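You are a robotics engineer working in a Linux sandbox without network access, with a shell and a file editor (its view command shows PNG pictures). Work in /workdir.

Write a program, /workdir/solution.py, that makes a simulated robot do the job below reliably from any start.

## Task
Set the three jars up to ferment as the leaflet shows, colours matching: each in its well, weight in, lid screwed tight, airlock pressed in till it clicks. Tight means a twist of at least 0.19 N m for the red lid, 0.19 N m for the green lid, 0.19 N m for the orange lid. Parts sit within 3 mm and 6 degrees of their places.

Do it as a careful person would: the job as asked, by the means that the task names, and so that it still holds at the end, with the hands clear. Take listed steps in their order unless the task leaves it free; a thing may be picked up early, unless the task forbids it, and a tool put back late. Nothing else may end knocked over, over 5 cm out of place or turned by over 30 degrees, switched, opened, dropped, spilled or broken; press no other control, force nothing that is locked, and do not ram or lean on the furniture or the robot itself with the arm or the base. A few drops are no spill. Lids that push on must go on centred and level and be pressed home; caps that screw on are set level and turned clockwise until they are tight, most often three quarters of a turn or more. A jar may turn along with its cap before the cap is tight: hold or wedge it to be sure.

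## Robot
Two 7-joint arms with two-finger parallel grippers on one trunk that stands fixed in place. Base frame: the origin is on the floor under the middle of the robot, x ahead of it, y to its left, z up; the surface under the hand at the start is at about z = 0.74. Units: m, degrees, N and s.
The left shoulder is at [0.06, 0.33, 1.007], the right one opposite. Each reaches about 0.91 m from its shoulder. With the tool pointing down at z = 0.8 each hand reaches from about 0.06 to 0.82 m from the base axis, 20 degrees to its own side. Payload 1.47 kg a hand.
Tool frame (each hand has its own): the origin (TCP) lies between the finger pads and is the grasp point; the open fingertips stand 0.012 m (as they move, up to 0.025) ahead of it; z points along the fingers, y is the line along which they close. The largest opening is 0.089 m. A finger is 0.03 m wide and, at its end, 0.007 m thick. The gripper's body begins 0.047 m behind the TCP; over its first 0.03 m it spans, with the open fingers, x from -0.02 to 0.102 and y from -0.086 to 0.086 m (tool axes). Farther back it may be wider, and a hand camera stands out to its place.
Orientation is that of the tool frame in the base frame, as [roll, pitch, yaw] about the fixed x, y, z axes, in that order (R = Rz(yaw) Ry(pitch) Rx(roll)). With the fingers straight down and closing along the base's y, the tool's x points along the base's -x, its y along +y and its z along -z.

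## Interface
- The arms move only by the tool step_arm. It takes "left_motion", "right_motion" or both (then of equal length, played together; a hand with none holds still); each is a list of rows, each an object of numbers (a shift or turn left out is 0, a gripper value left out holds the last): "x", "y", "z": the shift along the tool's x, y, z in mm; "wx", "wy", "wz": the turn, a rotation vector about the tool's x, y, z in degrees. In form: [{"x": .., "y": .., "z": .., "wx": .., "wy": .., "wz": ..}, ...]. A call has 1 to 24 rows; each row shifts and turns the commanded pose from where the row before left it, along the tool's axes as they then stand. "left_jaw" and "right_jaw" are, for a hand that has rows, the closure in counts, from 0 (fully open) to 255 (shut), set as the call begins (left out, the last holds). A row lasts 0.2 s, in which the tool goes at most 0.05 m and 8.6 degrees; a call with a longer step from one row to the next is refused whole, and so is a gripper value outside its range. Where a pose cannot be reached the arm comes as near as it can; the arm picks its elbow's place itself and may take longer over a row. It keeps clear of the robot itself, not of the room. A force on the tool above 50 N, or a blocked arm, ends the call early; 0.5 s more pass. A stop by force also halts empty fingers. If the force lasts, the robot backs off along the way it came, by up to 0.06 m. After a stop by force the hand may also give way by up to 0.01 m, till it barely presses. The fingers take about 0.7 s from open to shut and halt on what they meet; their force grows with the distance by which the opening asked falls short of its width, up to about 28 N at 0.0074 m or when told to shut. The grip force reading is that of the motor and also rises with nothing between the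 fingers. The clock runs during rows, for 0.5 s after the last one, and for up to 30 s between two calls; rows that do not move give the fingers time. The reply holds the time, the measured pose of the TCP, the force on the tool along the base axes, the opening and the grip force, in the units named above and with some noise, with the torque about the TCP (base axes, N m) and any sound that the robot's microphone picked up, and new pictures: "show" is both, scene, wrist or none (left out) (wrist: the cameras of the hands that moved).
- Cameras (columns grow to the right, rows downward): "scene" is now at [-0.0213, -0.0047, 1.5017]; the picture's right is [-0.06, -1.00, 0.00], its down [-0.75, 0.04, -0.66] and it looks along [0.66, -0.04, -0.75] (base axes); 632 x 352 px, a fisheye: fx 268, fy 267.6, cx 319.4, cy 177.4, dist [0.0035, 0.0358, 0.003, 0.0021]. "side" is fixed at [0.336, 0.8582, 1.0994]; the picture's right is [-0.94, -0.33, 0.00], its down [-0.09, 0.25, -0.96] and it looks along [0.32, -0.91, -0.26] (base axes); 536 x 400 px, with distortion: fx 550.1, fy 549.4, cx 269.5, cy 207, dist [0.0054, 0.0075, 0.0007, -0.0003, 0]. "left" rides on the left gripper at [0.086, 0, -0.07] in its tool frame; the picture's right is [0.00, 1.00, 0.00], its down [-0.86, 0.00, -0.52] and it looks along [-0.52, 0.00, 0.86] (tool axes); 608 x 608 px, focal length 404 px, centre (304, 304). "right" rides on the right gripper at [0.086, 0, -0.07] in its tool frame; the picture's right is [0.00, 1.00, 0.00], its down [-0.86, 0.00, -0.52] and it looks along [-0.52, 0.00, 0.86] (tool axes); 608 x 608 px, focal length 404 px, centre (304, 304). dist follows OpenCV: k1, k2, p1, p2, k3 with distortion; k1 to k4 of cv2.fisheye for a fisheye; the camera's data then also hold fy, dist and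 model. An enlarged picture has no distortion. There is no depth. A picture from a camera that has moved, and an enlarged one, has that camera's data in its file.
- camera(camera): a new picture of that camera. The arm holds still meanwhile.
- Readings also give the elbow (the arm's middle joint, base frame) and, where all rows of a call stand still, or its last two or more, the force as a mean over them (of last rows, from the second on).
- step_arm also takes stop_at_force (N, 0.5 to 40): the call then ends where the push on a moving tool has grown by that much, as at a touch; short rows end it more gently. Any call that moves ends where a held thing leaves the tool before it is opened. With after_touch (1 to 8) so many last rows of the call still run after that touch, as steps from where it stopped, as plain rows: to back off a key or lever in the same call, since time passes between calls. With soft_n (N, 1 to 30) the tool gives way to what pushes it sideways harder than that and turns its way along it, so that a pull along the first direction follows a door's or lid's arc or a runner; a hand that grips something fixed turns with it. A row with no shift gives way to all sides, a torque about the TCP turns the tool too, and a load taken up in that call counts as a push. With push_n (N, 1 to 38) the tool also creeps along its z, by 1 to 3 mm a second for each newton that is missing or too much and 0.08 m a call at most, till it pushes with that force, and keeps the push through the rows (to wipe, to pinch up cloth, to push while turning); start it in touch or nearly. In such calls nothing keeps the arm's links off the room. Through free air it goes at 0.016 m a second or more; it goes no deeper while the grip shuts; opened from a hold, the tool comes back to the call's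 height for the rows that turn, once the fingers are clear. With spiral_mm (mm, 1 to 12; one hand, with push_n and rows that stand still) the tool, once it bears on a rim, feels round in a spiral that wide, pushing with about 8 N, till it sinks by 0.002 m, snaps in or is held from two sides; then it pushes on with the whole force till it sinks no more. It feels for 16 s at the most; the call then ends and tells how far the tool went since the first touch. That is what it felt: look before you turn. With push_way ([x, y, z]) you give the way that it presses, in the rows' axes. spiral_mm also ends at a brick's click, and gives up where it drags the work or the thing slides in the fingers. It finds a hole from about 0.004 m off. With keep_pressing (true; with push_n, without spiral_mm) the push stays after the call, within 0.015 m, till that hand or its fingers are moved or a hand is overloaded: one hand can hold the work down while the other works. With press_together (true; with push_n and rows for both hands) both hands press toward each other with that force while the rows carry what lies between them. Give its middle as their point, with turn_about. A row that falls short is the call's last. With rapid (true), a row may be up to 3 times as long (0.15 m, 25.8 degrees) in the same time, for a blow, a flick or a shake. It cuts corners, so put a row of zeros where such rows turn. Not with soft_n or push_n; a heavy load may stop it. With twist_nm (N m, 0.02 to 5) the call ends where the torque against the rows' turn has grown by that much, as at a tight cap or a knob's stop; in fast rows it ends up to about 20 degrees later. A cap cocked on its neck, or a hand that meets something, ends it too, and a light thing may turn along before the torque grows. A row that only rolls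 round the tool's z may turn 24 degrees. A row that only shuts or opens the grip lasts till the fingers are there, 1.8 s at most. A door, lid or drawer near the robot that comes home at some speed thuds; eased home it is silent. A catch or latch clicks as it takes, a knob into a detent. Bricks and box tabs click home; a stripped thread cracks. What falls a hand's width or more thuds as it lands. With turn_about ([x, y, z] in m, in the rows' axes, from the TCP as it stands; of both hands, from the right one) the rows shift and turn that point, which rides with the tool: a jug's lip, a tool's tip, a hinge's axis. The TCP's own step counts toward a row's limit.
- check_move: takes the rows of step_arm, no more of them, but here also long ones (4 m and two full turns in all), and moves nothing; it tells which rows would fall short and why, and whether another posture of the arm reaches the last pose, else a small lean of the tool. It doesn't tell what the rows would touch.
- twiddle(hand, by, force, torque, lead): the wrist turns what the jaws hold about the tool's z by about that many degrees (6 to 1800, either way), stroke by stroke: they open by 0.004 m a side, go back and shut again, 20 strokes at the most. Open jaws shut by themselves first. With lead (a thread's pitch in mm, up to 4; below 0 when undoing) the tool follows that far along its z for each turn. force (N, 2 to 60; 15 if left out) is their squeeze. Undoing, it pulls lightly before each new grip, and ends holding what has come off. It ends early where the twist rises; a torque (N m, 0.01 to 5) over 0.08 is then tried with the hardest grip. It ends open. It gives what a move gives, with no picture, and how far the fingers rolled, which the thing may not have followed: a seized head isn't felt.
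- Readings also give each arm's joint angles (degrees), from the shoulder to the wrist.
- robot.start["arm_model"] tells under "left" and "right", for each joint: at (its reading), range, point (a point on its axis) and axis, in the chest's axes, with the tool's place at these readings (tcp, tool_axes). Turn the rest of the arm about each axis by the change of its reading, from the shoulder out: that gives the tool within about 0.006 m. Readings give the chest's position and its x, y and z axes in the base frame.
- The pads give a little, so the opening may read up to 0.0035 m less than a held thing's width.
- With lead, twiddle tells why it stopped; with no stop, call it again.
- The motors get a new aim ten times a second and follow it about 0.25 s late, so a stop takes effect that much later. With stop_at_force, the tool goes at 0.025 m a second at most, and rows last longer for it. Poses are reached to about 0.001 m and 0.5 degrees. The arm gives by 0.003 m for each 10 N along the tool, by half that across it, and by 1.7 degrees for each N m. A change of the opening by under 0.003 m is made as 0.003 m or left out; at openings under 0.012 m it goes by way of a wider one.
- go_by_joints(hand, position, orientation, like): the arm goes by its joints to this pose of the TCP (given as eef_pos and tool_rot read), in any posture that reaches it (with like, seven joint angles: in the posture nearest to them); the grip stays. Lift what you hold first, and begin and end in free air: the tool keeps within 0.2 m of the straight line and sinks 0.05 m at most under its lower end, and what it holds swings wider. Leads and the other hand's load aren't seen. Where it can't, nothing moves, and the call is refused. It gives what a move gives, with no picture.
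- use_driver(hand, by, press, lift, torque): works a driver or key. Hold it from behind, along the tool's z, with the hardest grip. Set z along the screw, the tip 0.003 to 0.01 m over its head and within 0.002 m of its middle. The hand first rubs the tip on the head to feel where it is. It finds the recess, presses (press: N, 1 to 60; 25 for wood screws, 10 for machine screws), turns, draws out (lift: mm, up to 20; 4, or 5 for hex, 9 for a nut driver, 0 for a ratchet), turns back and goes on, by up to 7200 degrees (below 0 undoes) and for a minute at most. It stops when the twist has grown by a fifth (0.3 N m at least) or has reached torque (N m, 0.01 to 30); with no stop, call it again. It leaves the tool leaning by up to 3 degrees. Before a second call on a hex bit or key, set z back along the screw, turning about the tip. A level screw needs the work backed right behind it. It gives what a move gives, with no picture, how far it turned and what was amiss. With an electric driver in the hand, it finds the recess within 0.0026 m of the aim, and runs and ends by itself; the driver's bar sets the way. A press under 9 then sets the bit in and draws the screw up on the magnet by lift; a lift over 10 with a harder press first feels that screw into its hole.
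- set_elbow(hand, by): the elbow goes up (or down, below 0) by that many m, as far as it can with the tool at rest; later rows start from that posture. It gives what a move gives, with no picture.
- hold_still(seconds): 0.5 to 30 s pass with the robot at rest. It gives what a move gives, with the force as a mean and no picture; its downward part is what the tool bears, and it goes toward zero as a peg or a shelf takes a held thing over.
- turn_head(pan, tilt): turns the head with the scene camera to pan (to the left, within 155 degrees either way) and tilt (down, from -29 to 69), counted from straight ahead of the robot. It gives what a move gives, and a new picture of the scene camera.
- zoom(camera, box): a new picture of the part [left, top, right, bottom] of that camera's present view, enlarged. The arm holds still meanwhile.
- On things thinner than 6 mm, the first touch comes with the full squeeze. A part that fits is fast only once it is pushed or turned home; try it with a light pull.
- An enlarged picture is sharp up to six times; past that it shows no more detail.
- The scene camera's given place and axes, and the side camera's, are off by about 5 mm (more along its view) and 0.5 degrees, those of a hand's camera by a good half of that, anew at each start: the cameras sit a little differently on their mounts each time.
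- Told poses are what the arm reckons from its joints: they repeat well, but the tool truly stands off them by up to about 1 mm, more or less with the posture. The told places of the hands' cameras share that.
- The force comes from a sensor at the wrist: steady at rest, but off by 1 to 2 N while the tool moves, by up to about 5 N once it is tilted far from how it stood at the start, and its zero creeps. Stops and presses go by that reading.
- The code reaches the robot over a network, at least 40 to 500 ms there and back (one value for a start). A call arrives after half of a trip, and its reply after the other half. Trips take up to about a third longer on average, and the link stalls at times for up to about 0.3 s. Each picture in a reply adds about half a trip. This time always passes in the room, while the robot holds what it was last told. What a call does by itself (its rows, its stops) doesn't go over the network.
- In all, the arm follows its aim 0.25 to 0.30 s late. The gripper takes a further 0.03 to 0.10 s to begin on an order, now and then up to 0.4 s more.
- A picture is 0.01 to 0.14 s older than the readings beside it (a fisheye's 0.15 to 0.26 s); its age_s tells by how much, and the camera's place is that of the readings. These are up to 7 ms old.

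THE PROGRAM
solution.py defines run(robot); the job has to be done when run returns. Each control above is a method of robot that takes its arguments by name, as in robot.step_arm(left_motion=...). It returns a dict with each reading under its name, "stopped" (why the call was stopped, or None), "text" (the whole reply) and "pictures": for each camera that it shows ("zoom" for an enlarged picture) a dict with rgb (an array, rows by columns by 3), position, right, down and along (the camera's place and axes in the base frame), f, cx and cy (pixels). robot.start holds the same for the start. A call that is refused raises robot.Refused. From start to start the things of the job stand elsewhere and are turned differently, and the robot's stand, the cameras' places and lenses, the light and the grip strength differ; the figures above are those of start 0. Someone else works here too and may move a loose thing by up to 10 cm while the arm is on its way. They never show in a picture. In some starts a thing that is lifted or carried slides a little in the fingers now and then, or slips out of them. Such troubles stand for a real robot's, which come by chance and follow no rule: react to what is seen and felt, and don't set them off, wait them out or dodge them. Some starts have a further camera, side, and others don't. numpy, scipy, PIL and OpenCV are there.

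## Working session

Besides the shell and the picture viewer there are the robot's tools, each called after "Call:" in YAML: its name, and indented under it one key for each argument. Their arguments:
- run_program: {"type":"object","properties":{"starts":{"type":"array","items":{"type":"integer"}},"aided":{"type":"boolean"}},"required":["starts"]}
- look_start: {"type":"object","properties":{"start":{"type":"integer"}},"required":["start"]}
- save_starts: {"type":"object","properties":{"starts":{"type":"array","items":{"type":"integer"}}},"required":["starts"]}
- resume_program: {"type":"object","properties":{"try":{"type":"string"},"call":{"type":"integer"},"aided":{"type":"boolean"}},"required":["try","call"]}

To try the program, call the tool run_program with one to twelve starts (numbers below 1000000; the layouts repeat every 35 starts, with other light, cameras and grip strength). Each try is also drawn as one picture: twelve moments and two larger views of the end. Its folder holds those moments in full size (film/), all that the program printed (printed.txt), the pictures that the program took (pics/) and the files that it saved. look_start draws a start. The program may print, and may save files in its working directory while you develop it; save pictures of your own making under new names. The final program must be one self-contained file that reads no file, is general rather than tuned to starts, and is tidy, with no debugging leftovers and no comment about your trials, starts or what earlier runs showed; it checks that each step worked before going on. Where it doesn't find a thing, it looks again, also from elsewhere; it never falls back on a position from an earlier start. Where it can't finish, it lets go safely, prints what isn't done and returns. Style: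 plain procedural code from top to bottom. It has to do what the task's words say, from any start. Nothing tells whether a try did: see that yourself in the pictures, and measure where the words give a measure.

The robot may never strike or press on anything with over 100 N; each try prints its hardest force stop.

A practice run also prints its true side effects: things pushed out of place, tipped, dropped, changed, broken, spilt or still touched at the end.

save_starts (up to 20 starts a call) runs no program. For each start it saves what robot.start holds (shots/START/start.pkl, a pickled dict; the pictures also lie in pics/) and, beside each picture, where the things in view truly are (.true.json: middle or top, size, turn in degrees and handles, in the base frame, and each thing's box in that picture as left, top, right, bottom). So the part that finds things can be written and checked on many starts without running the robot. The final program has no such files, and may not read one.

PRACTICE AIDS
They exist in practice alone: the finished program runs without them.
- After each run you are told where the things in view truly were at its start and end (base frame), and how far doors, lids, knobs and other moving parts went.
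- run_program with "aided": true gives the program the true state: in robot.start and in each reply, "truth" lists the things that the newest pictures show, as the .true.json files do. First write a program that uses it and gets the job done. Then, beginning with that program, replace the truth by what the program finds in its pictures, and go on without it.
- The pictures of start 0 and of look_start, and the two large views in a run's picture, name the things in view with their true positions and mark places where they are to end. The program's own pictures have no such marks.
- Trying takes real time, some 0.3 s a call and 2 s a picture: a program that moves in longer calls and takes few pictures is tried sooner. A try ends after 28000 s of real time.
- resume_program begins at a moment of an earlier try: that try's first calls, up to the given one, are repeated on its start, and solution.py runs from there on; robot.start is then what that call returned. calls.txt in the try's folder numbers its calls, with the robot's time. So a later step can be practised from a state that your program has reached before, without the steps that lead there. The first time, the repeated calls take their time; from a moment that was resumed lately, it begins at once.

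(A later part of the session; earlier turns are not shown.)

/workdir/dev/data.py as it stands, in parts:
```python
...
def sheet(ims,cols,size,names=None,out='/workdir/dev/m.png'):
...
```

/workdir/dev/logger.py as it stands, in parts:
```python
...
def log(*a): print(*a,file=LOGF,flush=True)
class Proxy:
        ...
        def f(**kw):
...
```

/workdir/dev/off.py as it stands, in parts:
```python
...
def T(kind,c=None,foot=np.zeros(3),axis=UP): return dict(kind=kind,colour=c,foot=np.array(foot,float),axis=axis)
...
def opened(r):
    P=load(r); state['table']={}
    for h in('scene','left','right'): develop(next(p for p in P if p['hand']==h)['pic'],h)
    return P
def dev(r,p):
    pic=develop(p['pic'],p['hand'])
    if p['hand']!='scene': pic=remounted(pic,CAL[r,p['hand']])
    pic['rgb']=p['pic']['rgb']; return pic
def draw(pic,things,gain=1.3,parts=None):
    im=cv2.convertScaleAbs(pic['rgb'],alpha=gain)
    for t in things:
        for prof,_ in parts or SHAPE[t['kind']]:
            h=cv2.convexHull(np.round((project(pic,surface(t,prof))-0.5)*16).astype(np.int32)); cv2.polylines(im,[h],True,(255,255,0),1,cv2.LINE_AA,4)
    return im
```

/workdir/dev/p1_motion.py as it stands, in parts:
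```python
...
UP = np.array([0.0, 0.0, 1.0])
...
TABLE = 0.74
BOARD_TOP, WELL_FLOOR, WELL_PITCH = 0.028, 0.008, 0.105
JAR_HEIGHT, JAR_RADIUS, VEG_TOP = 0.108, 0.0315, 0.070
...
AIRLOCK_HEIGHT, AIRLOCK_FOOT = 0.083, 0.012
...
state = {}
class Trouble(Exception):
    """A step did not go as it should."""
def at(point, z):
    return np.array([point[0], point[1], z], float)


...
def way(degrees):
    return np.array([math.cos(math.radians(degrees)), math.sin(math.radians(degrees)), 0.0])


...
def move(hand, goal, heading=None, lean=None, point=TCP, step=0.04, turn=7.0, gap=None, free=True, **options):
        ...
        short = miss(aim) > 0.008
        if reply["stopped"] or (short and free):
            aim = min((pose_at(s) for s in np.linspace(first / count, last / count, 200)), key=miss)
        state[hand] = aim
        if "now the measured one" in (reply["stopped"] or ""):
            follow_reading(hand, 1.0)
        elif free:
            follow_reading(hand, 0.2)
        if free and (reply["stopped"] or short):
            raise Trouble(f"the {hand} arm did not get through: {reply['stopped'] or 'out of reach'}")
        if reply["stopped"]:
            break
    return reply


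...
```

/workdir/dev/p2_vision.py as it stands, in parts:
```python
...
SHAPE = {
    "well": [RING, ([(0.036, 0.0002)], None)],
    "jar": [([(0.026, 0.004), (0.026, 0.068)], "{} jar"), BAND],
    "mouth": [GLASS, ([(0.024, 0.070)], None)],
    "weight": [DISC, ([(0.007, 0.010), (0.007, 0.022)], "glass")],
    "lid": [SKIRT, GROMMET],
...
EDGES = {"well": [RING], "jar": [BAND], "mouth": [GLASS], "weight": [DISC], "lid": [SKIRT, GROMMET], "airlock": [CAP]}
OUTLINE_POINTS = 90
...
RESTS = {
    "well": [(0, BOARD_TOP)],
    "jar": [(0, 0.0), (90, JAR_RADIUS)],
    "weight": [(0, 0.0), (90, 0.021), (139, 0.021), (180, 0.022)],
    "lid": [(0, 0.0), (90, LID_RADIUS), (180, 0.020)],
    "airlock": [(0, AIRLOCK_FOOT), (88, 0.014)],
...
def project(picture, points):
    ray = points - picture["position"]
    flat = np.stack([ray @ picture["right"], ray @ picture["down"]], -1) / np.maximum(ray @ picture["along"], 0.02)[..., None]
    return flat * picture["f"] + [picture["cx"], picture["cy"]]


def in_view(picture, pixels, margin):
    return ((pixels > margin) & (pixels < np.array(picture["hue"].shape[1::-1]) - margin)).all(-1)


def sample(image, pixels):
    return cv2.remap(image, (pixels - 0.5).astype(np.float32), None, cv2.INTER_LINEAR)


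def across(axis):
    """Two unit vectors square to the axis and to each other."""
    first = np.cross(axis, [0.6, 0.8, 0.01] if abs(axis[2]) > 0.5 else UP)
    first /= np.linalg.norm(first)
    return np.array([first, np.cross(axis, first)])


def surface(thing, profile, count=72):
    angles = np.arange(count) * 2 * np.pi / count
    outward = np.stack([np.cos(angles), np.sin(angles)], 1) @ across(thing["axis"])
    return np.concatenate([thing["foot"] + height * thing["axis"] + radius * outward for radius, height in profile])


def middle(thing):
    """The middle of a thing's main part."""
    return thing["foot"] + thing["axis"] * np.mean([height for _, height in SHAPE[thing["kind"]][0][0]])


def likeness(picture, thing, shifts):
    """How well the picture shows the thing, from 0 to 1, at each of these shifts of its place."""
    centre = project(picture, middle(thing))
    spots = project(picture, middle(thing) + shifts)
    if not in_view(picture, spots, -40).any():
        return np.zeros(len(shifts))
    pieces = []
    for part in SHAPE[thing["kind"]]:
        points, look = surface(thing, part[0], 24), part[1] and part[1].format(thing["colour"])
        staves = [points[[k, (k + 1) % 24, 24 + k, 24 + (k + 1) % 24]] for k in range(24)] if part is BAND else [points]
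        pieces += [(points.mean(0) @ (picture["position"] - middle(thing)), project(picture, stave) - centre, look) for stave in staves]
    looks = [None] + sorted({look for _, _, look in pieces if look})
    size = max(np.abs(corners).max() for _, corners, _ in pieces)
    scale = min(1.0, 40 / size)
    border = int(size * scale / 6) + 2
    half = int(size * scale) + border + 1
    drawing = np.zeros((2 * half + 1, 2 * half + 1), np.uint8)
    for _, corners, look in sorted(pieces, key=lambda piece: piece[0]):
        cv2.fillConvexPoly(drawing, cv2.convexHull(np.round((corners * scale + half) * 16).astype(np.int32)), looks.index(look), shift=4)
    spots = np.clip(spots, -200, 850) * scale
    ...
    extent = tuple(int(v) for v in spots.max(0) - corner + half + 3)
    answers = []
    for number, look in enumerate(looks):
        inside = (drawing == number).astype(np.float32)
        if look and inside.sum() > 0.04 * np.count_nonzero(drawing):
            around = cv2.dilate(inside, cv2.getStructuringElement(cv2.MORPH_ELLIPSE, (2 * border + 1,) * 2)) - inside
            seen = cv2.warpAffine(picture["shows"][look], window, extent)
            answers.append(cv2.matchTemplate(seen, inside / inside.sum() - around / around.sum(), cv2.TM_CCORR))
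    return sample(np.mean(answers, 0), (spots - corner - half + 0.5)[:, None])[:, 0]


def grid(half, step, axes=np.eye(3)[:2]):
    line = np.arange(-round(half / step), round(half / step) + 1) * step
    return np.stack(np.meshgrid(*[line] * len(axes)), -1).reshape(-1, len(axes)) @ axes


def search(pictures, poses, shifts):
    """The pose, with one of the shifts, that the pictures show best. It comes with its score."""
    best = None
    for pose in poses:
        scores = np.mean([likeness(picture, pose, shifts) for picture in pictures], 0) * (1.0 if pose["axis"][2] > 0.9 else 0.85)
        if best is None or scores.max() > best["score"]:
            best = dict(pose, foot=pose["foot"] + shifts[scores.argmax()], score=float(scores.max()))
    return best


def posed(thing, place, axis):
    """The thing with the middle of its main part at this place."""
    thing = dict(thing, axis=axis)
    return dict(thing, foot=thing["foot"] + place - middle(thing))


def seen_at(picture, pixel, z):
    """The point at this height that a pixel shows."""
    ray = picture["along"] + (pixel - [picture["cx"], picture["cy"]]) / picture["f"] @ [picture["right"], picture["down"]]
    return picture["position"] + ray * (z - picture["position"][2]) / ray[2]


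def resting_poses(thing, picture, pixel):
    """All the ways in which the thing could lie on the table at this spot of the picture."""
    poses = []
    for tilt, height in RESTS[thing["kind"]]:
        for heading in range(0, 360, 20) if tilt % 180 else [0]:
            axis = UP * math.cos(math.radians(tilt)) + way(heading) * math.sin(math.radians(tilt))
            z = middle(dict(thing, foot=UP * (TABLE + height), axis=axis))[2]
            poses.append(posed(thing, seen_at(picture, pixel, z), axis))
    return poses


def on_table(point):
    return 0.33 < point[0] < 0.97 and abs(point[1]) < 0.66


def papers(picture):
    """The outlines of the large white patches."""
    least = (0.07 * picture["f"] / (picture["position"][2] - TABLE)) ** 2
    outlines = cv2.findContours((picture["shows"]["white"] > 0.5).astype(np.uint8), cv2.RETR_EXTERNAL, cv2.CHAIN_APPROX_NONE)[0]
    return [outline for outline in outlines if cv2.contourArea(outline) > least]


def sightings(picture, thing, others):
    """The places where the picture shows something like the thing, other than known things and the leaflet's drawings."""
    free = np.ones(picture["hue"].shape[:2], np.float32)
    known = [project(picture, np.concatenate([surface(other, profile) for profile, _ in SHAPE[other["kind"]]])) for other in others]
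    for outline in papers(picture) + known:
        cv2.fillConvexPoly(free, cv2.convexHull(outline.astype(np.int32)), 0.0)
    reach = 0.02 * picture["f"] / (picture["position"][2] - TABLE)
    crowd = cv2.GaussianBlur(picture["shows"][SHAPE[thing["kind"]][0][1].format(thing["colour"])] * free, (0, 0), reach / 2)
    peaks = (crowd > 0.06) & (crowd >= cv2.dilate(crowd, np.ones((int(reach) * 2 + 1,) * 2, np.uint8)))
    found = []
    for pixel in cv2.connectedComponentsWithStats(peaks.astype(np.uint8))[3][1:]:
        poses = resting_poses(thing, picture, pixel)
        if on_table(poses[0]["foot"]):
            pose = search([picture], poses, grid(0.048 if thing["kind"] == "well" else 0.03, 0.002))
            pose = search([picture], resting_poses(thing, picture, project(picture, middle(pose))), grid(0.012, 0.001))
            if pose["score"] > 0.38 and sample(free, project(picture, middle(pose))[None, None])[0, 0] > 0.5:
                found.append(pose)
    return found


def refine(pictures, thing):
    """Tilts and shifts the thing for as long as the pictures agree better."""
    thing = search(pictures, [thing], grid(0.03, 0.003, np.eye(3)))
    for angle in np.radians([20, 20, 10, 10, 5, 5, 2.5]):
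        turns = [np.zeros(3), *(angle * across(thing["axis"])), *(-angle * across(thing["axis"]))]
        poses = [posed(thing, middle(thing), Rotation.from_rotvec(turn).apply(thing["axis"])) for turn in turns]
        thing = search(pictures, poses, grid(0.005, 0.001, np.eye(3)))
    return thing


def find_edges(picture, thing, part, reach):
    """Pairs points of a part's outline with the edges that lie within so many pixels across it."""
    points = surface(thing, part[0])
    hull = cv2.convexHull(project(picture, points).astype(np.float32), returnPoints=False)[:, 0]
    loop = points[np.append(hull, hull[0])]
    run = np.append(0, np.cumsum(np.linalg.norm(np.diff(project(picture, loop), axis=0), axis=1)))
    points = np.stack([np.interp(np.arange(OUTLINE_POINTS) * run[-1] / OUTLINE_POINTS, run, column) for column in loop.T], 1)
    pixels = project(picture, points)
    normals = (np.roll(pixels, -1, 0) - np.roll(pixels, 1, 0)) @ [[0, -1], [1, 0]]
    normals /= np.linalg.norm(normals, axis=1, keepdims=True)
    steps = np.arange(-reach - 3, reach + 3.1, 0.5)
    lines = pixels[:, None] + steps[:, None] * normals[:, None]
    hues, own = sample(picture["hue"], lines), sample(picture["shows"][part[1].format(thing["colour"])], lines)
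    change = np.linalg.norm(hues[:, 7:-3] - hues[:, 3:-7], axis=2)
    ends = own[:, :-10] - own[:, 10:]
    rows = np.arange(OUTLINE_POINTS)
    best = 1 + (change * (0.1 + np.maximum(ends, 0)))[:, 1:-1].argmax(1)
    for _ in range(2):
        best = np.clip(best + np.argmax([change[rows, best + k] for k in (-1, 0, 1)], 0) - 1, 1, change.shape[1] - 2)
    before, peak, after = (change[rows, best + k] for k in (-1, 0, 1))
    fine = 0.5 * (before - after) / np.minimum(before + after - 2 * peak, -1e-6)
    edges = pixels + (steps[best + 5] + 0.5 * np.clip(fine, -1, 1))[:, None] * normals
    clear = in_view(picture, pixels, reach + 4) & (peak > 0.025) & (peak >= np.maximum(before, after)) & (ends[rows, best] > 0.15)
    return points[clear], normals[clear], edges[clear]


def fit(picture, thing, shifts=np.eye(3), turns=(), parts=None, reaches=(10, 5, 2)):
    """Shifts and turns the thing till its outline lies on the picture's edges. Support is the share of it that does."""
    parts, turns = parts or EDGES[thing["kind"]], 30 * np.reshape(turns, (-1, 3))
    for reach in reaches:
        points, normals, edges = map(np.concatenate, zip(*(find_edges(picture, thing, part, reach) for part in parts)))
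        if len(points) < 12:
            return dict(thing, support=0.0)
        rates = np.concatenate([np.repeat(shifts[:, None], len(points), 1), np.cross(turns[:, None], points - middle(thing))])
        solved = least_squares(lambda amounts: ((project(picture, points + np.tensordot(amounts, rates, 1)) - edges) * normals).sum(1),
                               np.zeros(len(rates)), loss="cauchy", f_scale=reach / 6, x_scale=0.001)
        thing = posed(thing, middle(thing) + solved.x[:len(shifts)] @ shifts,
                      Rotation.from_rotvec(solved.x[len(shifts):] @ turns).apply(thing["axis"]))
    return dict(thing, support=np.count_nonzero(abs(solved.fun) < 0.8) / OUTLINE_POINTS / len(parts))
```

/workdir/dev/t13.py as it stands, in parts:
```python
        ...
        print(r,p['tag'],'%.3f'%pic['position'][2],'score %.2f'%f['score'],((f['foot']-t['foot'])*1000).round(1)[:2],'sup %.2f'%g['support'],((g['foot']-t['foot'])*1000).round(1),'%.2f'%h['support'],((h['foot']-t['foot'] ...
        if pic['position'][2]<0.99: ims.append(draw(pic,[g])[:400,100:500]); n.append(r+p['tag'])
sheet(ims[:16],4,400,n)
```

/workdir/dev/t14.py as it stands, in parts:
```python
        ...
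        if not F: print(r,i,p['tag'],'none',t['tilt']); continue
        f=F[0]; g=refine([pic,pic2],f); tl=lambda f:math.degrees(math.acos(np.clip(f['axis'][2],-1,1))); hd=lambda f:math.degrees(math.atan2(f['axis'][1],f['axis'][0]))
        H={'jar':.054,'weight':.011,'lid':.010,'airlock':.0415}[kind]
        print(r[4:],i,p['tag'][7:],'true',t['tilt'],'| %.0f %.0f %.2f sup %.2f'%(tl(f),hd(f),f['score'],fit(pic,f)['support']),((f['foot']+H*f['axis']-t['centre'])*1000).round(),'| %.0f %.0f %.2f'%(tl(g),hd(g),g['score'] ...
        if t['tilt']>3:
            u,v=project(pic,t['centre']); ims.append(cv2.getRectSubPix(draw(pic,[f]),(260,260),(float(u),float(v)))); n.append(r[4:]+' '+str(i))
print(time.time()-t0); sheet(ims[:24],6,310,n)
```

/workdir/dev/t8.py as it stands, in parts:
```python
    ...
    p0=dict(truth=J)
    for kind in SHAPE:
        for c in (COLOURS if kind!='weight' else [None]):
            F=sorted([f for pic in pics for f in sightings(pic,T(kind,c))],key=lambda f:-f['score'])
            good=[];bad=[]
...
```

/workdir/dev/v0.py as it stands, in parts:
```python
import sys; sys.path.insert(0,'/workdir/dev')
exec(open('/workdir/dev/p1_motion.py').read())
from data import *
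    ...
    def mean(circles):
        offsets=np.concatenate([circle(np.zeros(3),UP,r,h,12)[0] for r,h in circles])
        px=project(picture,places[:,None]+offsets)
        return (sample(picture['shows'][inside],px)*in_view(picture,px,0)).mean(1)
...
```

```bash
cd /workdir/dev && python3 - <<'EOF'
s=open('p2_vision.py').read()
a=s.index('def refine'); b=s.index('def find_edges')
s=s[:a]+s[b:]
a=s.index('def fit(')
s=s[:a]+'''def fit(pictures, thing, turns=(), reaches=(10, 5, 2)):
    """Shifts and turns the thing till its outline lies on the pictures' edges. Support is the share of it that does."""
    turns = 30 * np.reshape(turns, (-1, 3))
    for reach in reaches:
        pairs = [(picture, *find_edges(picture, thing, part, reach)) for picture in pictures for part in EDGES[thing["kind"]]]
        if sum(len(points) for _, points, _, _ in pairs) < 12:
            return dict(thing, support=0.0)
        centre = middle(thing)

        def misses(change):
            return np.concatenate([
                ((project(picture, points + change[:3] + np.cross(change[3:] @ turns, points - centre)) - edges) * normals).sum(1)
                for picture, points, normals, edges in pairs])

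        solved = least_squares(misses, np.zeros(3 + len(turns)), loss="cauchy", f_scale=reach / 6, x_scale=0.001)
        thing = posed(thing, centre + solved.x[:3], Rotation.from_rotvec(solved.x[3:] @ turns).apply(thing["axis"]))
    return dict(thing, support=np.count_nonzero(abs(solved.fun) < 0.8) / OUTLINE_POINTS / len(pairs))


def study(pictures, thing):
    """Works out from two views how a thing lies that is not plainly upright."""
    pixel, found = project(pictures[0], middle(thing)), []
    for floor in (TABLE, TABLE + BOARD_TOP):
        for rest in RESTS[thing["kind"]]:
            pose = search(pictures, resting_poses(thing, pictures[0], pixel, [rest], floor, 10), grid(0.012, 0.001))
            fitted = search(pictures, [fit(pictures, pose, across(pose["axis"]), (12, 8, 5, 2))], np.zeros((1, 3)))
            found.append(fitted if fitted["score"] > pose["score"] - 0.06 and fitted["support"] > 0.3 else dict(pose, support=0.0))
    return max(found, key=lambda pose: pose["score"] + 0.3 * pose["support"])
'''
a=s.index('def resting_poses'); b=s.index('def on_table')
s=s[:a]+'''def resting_poses(thing, picture, pixel, rests, floor=TABLE, step=20):
    """The thing in each of these rests and in every direction, at this spot of the picture."""
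    poses = []
    for tilt, height in rests:
        for heading in range(0, 360, step) if tilt % 180 else [0]:
            axis = UP * math.cos(math.radians(tilt)) + way(heading) * math.sin(math.radians(tilt))
            z = middle(dict(thing, foot=UP * (floor + height), axis=axis))[2]
            poses.append(posed(thing, seen_at(picture, pixel, z), axis))
    return poses


'''+s[b:]
s=s.replace("resting_poses(thing, picture, pixel)\n","resting_poses(thing, picture, pixel, rests)\n").replace("project(picture, middle(pose))), grid(0.012","project(picture, middle(pose)), rests), grid(0.012")
s=s.replace("    found = []\n    for pixel in","    found, rests = [], RESTS[thing[\"kind\"]]\n    for pixel in")
s=s.replace(' * (1.0 if pose["axis"][2] > 0.9 else 0.85)','')
open('p2_vision.py','w').write(s)
s=open('p1_motion.py').read()
s=s.replace('''        if free and (reply["stopped"] or short):''','''        if "left the tool" in (reply["stopped"] or ""):
            raise Trouble("it slipped out of the fingers")
        if free and (reply["stopped"] or short):''')
open('p1_motion.py','w').write(s)
s=open('t14.py').read()
s=s.replace("refine([pic,pic2],f)","study([pic,pic2] if in_view(pic2,project(pic2,middle(f)),60) and kind!='jar' else [pic],f)").replace("fit(pic,f)","fit([pic],f)").replace("'| %.0f %.0f %.2f'%(tl(g),hd(g),g['score'])","'| %.0f %.0f %.2f %.2f'%(tl(g),hd(g),g['score'],g['support'])").replace("draw(pic,[f])","draw(pic,[g])")
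open('t14.py','w').write(s)
EOF
python3 t14.py; sed -i 's/for kind in SHAPE:/for kind in RESTS:/; s/sightings(pic,T(kind,c))/sightings(pic,T(kind,c),[])/' t8.py; python3 t8.py headL,headR | grep -v 'jar .* close'
```

```text
start1 48 glass weight true 0 | 180 0 0.94 sup 1.00 [ 1. -1.  0.] | 167 -18 0.88 0.99 [  2.  -2. -14.] [0.93]
start1 53 glass weight true 139 | 139 80 0.93 sup 0.89 [2. 5. 1.] | 139 -103 0.93 0.90 [ 1. -1. -2.] [0.92]
012_start1 56 fallen beet jar none 0
start1 59 bean jar true 90 | 90 80 0.88 sup 0.48 [ 1. -1. -1.] | 88 79 0.83 0.54 [ 1.  0. -5.] []
start2 48 glass weight true 0 | 180 0 0.95 sup 1.00 [0. 1. 0.] | 165 174 0.86 0.93 [ -1.   0. -13.] [0.92]
start2 53 glass weight true 0 | 180 0 0.94 sup 1.00 [-1.  1.  0.] | 167 -81 0.86 0.92 [ -0.  -1. -13.] [0.93]
012_start2 56 fallen beet jar none 0
start2 59 bean jar true 90 | 90 100 0.80 sup 0.21 [-2.  1. -1.] | 89 92 0.83 0.57 [-0.  2. -6.] []
start2 63 red lid true 180 | 180 0 0.91 sup 0.50 [ 1. -0.  0.] | 149 -66 0.88 0.33 [ 1. -1.  1.] []
start2 67 green lid true 0 | 0 0 0.92 sup 1.00 [0. 0. 0.] | 0 -177 0.94 1.00 [ 0.  0. -0.] []
start2 71 orange lid true 180 | 180 0 0.42 sup 0.50 [1. 0. 0.] | 150 90 0.42 0.34 [1. 1. 1.] []
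start2 75 red airlock true 0 | 0 0 0.87 sup 1.00 [ 0.  0. 11.] | 6 -50 0.96 0.67 [-2.  3.  1.] []
start2 79 green airlock true 88 | 88 120 0.63 sup 0.74 [ 0. -1. -1.] | 85 125 0.66 0.73 [-1.  1. -5.] []
start4 48 glass weight true 0 | 180 0 0.95 sup 1.00 [-1.  1.  0.] | 173 173 0.88 1.00 [ -1.   2. -13.] [0.94]
start4 53 glass weight true 0 | 180 0 0.93 sup 1.00 [-1.  1.  0.] | 163 179 0.88 0.98 [ -3.   1. -13.] [0.94]
012_start4 56 fallen beet jar none 0
start4 59 bean jar true 90 | 90 -160 0.77 sup 0.14 [-1.  2. -1.] | 90 -155 0.78 0.54 [-2.  1. -4.] []
start4 63 red lid true 180 | 180 0 0.82 sup 0.50 [1. 0. 0.] | 150 39 0.81 0.36 [1. 1. 0.] []
start7 48 glass weight true 0 | 180 0 0.95 sup 1.00 [-1. -0.  0.] | 166 -168 0.86 0.88 [ -2.  -0. -13.] [0.93]
start7 53 glass weight true 0 | 180 0 0.95 sup 1.00 [-1.  1.  0.] | 169 166 0.85 0.99 [ -2.   1. -13.] [0.95]
start7 56 beet jar true 90 | 90 0 0.55 sup 0.58 [ 0. -0.  0.] | 90 -2 0.55 0.88 [-1. -1. -1.] [0.55, 0.49]
start7 59 bean jar true 90 | 90 -100 0.79 sup 0.28 [ 1. -2. -1.] | 90 -109 0.87 0.63 [-0. -1. -3.] []
19.909379482269287
009_start0 jar green posture [0.9397 0.342  0.    ]
009_start0 jar orange posture [0.9397 0.342  0.    ]
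009_start0 weight None posture [ 0.  0. -1.]
009_start0 lid red posture [ 0.  0. -1.]
009_start0 lid orange posture [ 0.9397 -0.342   0.    ]
009_start0 airlock red MISSING
009_start0 airlock orange MISSING
009_start3 weight None posture [ 0.  0. -1.]
009_start3 lid red posture [ 0.  0. -1.]
009_start3 lid orange posture [ 0.  0. -1.]
009_start3 airlock orange MISSING
009_start6 weight None posture [ 0.  0. -1.]
009_start6 lid red posture [ 0.  0. -1.]
009_start6 lid green posture [ 0.  0. -1.]
009_start6 lid orange posture [ 0.  0. -1.]
009_start9 weight None posture [ 0.  0. -1.]
009_start9 lid red posture [ 0.  0. -1.]
009_start9 lid orange posture [ 0.9397 -0.342   0.    ]
009_start9 airlock orange MISSING
010_start13 weight None posture [ 0.  0. -1.]
010_start13 lid red posture [ 0.  0. -1.]
010_start13 lid orange posture [ 0.9397 -0.342   0.    ]
010_start13 airlock orange MISSING
011_start16 weight None posture [ 0.  0. -1.]
011_start16 lid red posture [ 0.  0. -1.]
011_start16 airlock green MISSING
012_start1 weight None posture [ 0.  0. -1.]
012_start1 lid red posture [ 0.  0. -1.]
012_start1 lid green posture [ 0.  0. -1.]
012_start1 lid orange posture [ 0.9397 -0.342   0.    ]
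012_start2 weight None posture [ 0.  0. -1.]
012_start2 lid red posture [ 0.  0. -1.]
012_start2 lid orange posture [ 0.  0. -1.]
012_start4 weight None posture [ 0.  0. -1.]
012_start4 lid red posture [ 0.  0. -1.]
012_start4 lid orange posture [ 0.9397 -0.342   0.    ]
012_start4 airlock red MISSING
012_start4 airlock green MISSING
012_start4 airlock orange MISSING
012_start7 weight None posture [ 0.  0. -1.]
012_start7 lid red posture [ 0.  0. -1.]
012_start7 lid orange posture [ 0.9397 -0.342   0.    ]
84.108469247818
('well', 'red') score 0.69..0.80 false max 0.00 err [ 1.5  1.2 -0. ] [14.8  8.   0. ]
('well', 'green') score 0.63..0.76 false max 0.00 err [1.1 1.3 0. ] [15.2  7.9  0. ]
('well', 'orange') score 0.62..0.69 false max 0.00 err [0.7 1.2 0. ] [14.4  7.7  0. ]
('jar', 'red') score 0.60..0.72 false max 0.65 err [2.7 1.5 0. ] [20.8  9.5  0. ]
('jar', 'green') score 0.67..0.78 false max 0.61 err [0.7 1.5 3.1] [18.1 10.6 31.5]
('jar', 'orange') score 0.60..0.71 false max 0.59 err [-0.1  0.2  3.1] [15.8 13.7 31.5]
('weight', None) score 0.91..0.92 false max 0.49 err [-6.9 -0.2 22. ] [21.3  6.  22. ]
('lid', 'red') score 0.87..0.88 false max 0.44 err [-2.4  3.7 20. ] [15.  10.7 20. ]
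('lid', 'green') score 0.85..0.89 false max 0.45 err [-0.2  2.1  4. ] [11.   9.8 20. ]
('lid', 'orange') score 0.68..0.77 false max 0.50 err [-14.9   7.   24. ] [34.9 12.7 30. ]
('airlock', 'green') score 0.46..0.71 false max 0.00 err [-0.8  0.8  0. ] [16.4  9.3  0. ]
('airlock', 'red') score 0.47..0.71 false max 0.00 err [-1.9  2.6  0. ] [16.   8.6  0. ]
('airlock', 'orange') score 0.47..0.66 false max 0.43 err [-3.   6.7  0. ] [17.6  9.   0. ]
```

```bash
cd /workdir/dev && python3 - <<'EOF'
s=open('p2_vision.py').read()
s=s.replace("for picture in pictures], 0)\n","for picture in pictures], 0) * (1.0 if upright(pose) else 0.85)\n")
s=s.replace('''def likeness(''','''def upright(thing):
    return thing["axis"][2] > math.cos(math.radians(5))


def hull(thing):
    return np.concatenate([surface(thing, profile, 24) for profile, _ in SHAPE[thing["kind"]]])


def likeness(''')
s=s.replace('''    looks = [None] + sorted({look for _, _, look in pieces if look})''','''    looks = list(dict.fromkeys([None] + [look for _, _, look in pieces]))''')
s=s.replace('''    return sample(np.mean(answers, 0), (spots''','''    return sample(np.mean(answers[:1] + answers, 0), (spots''')
a=s.index('def sightings'); b=s.index('def find_edges')
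s=s[:a]+'''def covered(picture, outlines, margin):
    """A mask of the outlines' hulls, widened by so many m on the table."""
    mask = np.zeros(picture["hue"].shape[:2], np.float32)
    for outline in outlines:
        corners = cv2.convexHull(outline.astype(np.int32))
        cv2.fillConvexPoly(mask, corners, 1.0)
        cv2.polylines(mask, [corners], True, 1.0, 1 + int(2 * margin * pixels_per_metre(picture)))
    return mask


def sightings(picture, thing, others):
    """The places where the picture shows something like the thing, other than known things and the leaflet's drawings."""
    known = covered(picture, [project(picture, hull(other)) for other in others], 0.0)
    paper = covered(picture, papers(picture), 0.006)
    reach, rests, found = int(0.02 * pixels_per_metre(picture)), RESTS[thing["kind"]], []
    crowd = cv2.GaussianBlur(picture["shows"][SHAPE[thing["kind"]][0][1].format(thing["colour"])] * (1 - known), (0, 0), reach / 2)
    peaks = (crowd > 0.06) & (crowd >= cv2.dilate(crowd, np.ones((2 * reach + 1,) * 2, np.uint8)))
    for pixel in cv2.connectedComponentsWithStats(peaks.astype(np.uint8))[3][1:]:
        poses = resting_poses(thing, picture, pixel, rests)
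        if not on_table(poses[0]["foot"]):
            continue
        pose = search([picture], poses, grid(0.048 if thing["kind"] == "well" else 0.03, 0.002))
        if pose["score"] > 0.25:
            pose = search([picture], resting_poses(thing, picture, project(picture, middle(pose)), rests), grid(0.012, 0.001))
            spots = project(picture, np.array([[middle(pose), at(pose["foot"], TABLE + 0.01)]]))
            if pose["score"] > 0.35 and sample(known, spots)[0, 0] + sample(paper, spots)[0, 1] < 0.5:
                found.append(pose)
    return found


'''+s[b:]
s=s.replace('''def papers(picture):''','''def pixels_per_metre(picture):
    return picture["f"] / (picture["position"][2] - TABLE)


def papers(picture):''').replace('''    least = (0.07 * picture["f"] / (picture["position"][2] - TABLE)) ** 2
''','').replace("> least]","> (0.07 * pixels_per_metre(picture)) ** 2]")
a=s.index('def study')
s=s[:a]+'''def afloat(thing):
    """How far the thing's lowest point is from a surface that could bear it."""
    floors = np.array([0.0, BOARD_TOP, {"jar": WELL_FLOOR, "airlock": AIRLOCK_FOOT}.get(thing["kind"], 0.0)])
    solid = surface(thing, [(JAR_RADIUS, 0.0), (JAR_RADIUS, 0.087)]) if thing["kind"] == "jar" else hull(thing)
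    return np.abs(solid[:, 2].min() - TABLE - floors).min()


def study(pictures, thing):
    """Works out from two views how a thing lies that is not plainly upright."""
    pixel, found = project(pictures[0], middle(thing)), []
    for floor in (TABLE, TABLE + BOARD_TOP):
        for rest in RESTS[thing["kind"]]:
            pose = search(pictures, resting_poses(thing, pictures[0], pixel, [rest], floor, 10), grid(0.012, 0.001))
            found.append((pose["score"], pose))
            for turns, doubt in (((), 0.0), (across(pose["axis"]), 0.04)):
                fitted = search(pictures, [fit(pictures, pose, turns, (12, 8, 5, 2))], np.zeros((1, 3)))
                found.append((fitted["score"] + 0.3 * fitted["support"] - doubt - 20 * max(afloat(fitted) - 0.003, 0), fitted))
    return max(found, key=lambda pair: pair[0])[1]
'''
open('p2_vision.py','w').write(s)
s=open('t14.py').read()
s=s.replace("g['support']","g.get('support',0)")
open('t14.py','w').write(s)
EOF
python3 t14.py;  python3 t8.py headL,headR | grep -v 'jar .* close'
```

```text
start1 48 glass weight true 0 | 0 0 0.89 sup 1.00 [ 1. -1.  0.] | 0 0 0.88 1.00 [ 1. -1. -2.] [0.79]
start1 53 glass weight true 139 | 0 0 0.86 sup 0.36 [ 2.  2. -1.] | 41 77 0.80 0.89 [2. 6. 8.] [0.78]
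012_start1 56 fallen beet jar none 0
start1 59 bean jar true 90 | 90 80 0.75 sup 0.48 [ 1. -1. -1.] | 90 80 0.74 0.47 [ 1. -1. -4.] []
start2 48 glass weight true 0 | 0 0 0.87 sup 1.00 [0. 1. 0.] | 0 0 0.85 0.95 [ 0. -0. -2.] [0.91]
start2 53 glass weight true 0 | 0 0 0.87 sup 1.00 [-1.  1.  0.] | 0 0 0.86 0.92 [-1.  0. -2.] [0.92]
012_start2 56 fallen beet jar none 0
start2 59 bean jar true 90 | 90 100 0.68 sup 0.21 [-2.  1. -1.] | 90 90 0.72 0.27 [-1.  1. -3.] []
start2 63 red lid true 180 | 180 0 0.78 sup 0.50 [ 1. -0.  0.] | 180 0 0.79 0.49 [ 1.  0. -0.] []
start2 67 green lid true 0 | 0 0 0.93 sup 1.00 [0. 0. 0.] | 0 0 0.95 1.00 [ 0.  0. -0.] []
start2 71 orange lid true 180 | 180 0 0.36 sup 0.50 [1. 0. 0.] | 180 0 0.37 0.50 [ 1. -0.  0.] []
start2 75 red airlock true 0 | 0 0 0.87 sup 1.00 [ 0.  0. 11.] | 0 0 0.96 0.72 [1. 0. 0.] []
start2 79 green airlock true 88 | 88 120 0.58 sup 0.73 [-1. -2. -1.] | 85 125 0.60 0.73 [-1.  1. -5.] []
start4 48 glass weight true 0 | 0 0 0.90 sup 1.00 [-1.  2.  0.] | 0 0 0.88 1.00 [-1.  2. -2.] [0.9]
start4 53 glass weight true 0 | 0 0 0.89 sup 1.00 [-0.  1.  0.] | 0 0 0.88 0.98 [-1.  1. -2.] [0.9]
012_start4 56 fallen beet jar none 0
start4 59 bean jar true 90 | 90 -160 0.65 sup 0.14 [-1.  2. -1.] | 90 -155 0.66 0.54 [-2.  1. -4.] []
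start4 63 red lid true 180 | 180 0 0.69 sup 0.50 [1. 0. 0.] | 180 0 0.72 0.50 [ 0.  1. -0.] []
start7 48 glass weight true 0 | 0 0 0.85 sup 1.00 [-1. -0.  0.] | 0 0 0.85 0.86 [-1. -0. -1.] [0.91]
start7 53 glass weight true 0 | 0 0 0.86 sup 1.00 [-1.  1.  0.] | 0 0 0.86 1.00 [-1.  1. -1.] [0.89]
start7 56 beet jar true 90 | 90 0 0.47 sup 0.58 [ 0. -0.  0.] | 90 -2 0.47 0.88 [-1. -1. -1.] [0.47, 0.42]
start7 59 bean jar true 90 | 90 -100 0.67 sup 0.21 [ 1. -2. -1.] | 90 -109 0.74 0.63 [-0. -1. -3.] []
23.602829933166504
009_start0 airlock orange MISSING
009_start9 airlock orange MISSING
012_start4 airlock orange MISSING
88.2940468788147
('well', 'red') score 0.69..0.80 false max 0.00 err [ 1.5  1.2 -0. ] [14.8  8.   0. ]
('well', 'green') score 0.63..0.76 false max 0.00 err [1.  1.3 0. ] [15.2  7.9  0. ]
('well', 'orange') score 0.62..0.70 false max 0.00 err [ 0.7  1.3 -0. ] [14.4  8.   0. ]
('jar', 'red') score 0.60..0.72 false max 0.59 err [2.8 1.6 0. ] [20.8  9.5  0. ]
('jar', 'green') score 0.67..0.78 false max 0.56 err [ 3.5  2.3 -0. ] [18.1 10.6  0. ]
('jar', 'orange') score 0.59..0.70 false max 0.54 err [2.5 1.3 0. ] [15.8  8.9  0. ]
('weight', None) score 0.87..0.92 false max 0.41 err [ 1.7  1.8 -0. ] [12.3  7.9  0. ]
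('lid', 'red') score 0.79..0.84 false max 0.38 err [ 0.4  1.6 -0. ] [11.8  8.7  0. ]
('lid', 'green') score 0.85..0.89 false max 0.38 err [0.4 1.7 0. ] [11.5  8.3  0. ]
('lid', 'orange') score 0.68..0.77 false max 0.43 err [1.1 1.4 0. ] [10.5  8.5  0. ]
('airlock', 'red') score 0.61..0.77 false max 0.40 err [0.1 1.  0. ] [16.   8.6  0. ]
('airlock', 'green') score 0.60..0.77 false max 0.37 err [0.2 1.3 0. ] [15.4 10.7  0. ]
('airlock', 'orange') score 0.51..0.69 false max 0.49 err [-1.6  3.1  0. ] [17.6  8.   0. ]
```

```bash
cd /workdir/dev && cat > t15.py <<'EOF'
from off import *
ims=[];n=[]
for r,tag in(('009_start0','headR'),('009_start9','headR'),('012_start4','headR'),('012_start2',71)):
    P=opened(r); p=P[tag] if isinstance(tag,int) else next(p for p in P if p['tag']==tag); pic=dev(r,p)
    F=sightings(pic,T('airlock' if tag!=71 else 'lid','orange'),[]); print(r,[(f['score'],f['foot']) for f in F])
    sl=(slice(100,400),slice(200,500)) if tag!=71 else (slice(30,330),slice(150,450))
    m=np.dstack([pic['shows']['orange'],pic['shows']['white']*.6,covered(pic,papers(pic),0.006)*.5])
    ims+=[draw(pic,F)[sl],(m*255).astype(np.uint8)[sl]]
    if tag==71:
        u,v=project(pic,middle(F[0])).astype(int); print(np.log((pic['rgb'][v,u:u+60:6]+6.)/(state['table']['right']+6))@np.array([[0,1,0],[1,-1,1],[0,0,-1]]))
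sheet(ims,4,450)
EOF
python3 t15.py
```

```text
009_start0 [(0.38823428750038147, array([0.669, 0.013, 0.754])), (0.37005162239074707, array([ 0.661 , -0.0479,  0.754 ])), (0.3734636902809143, array([ 0.5597, -0.2803,  0.754 ]))]
009_start9 [(0.39265355467796326, array([0.6684, 0.0416, 0.754 ])), (0.3937181532382965, array([ 0.6648, -0.0629,  0.754 ])), (0.37249207496643066, array([ 0.5087, -0.3162,  0.754 ]))]
012_start4 [(0.393828421831131, array([0.6328, 0.0652, 0.754 ])), (0.3630821704864502, array([ 0.6329, -0.065 ,  0.754 ])), (0.37494611740112305, array([ 0.5441, -0.2985,  0.754 ]))]
012_start2 [(0.3597523272037506, array([ 0.6036, -0.134 ,  0.76  ]))]
[[-0.8472  0.0918  0.0398]
 [-0.8952  0.2054  0.0524]
 [-0.1858  0.7047  0.7776]
 [-0.1939  0.6985  0.7537]
 [-0.227   0.6973  0.7364]
 [-0.3056  0.6984  0.7066]
 [-0.4843  0.714   0.6149]
 [-0.772   0.8369  0.9006]
 [-0.0503  0.5786  0.5565]
 [-0.4211  0.0541  0.0126]]
```

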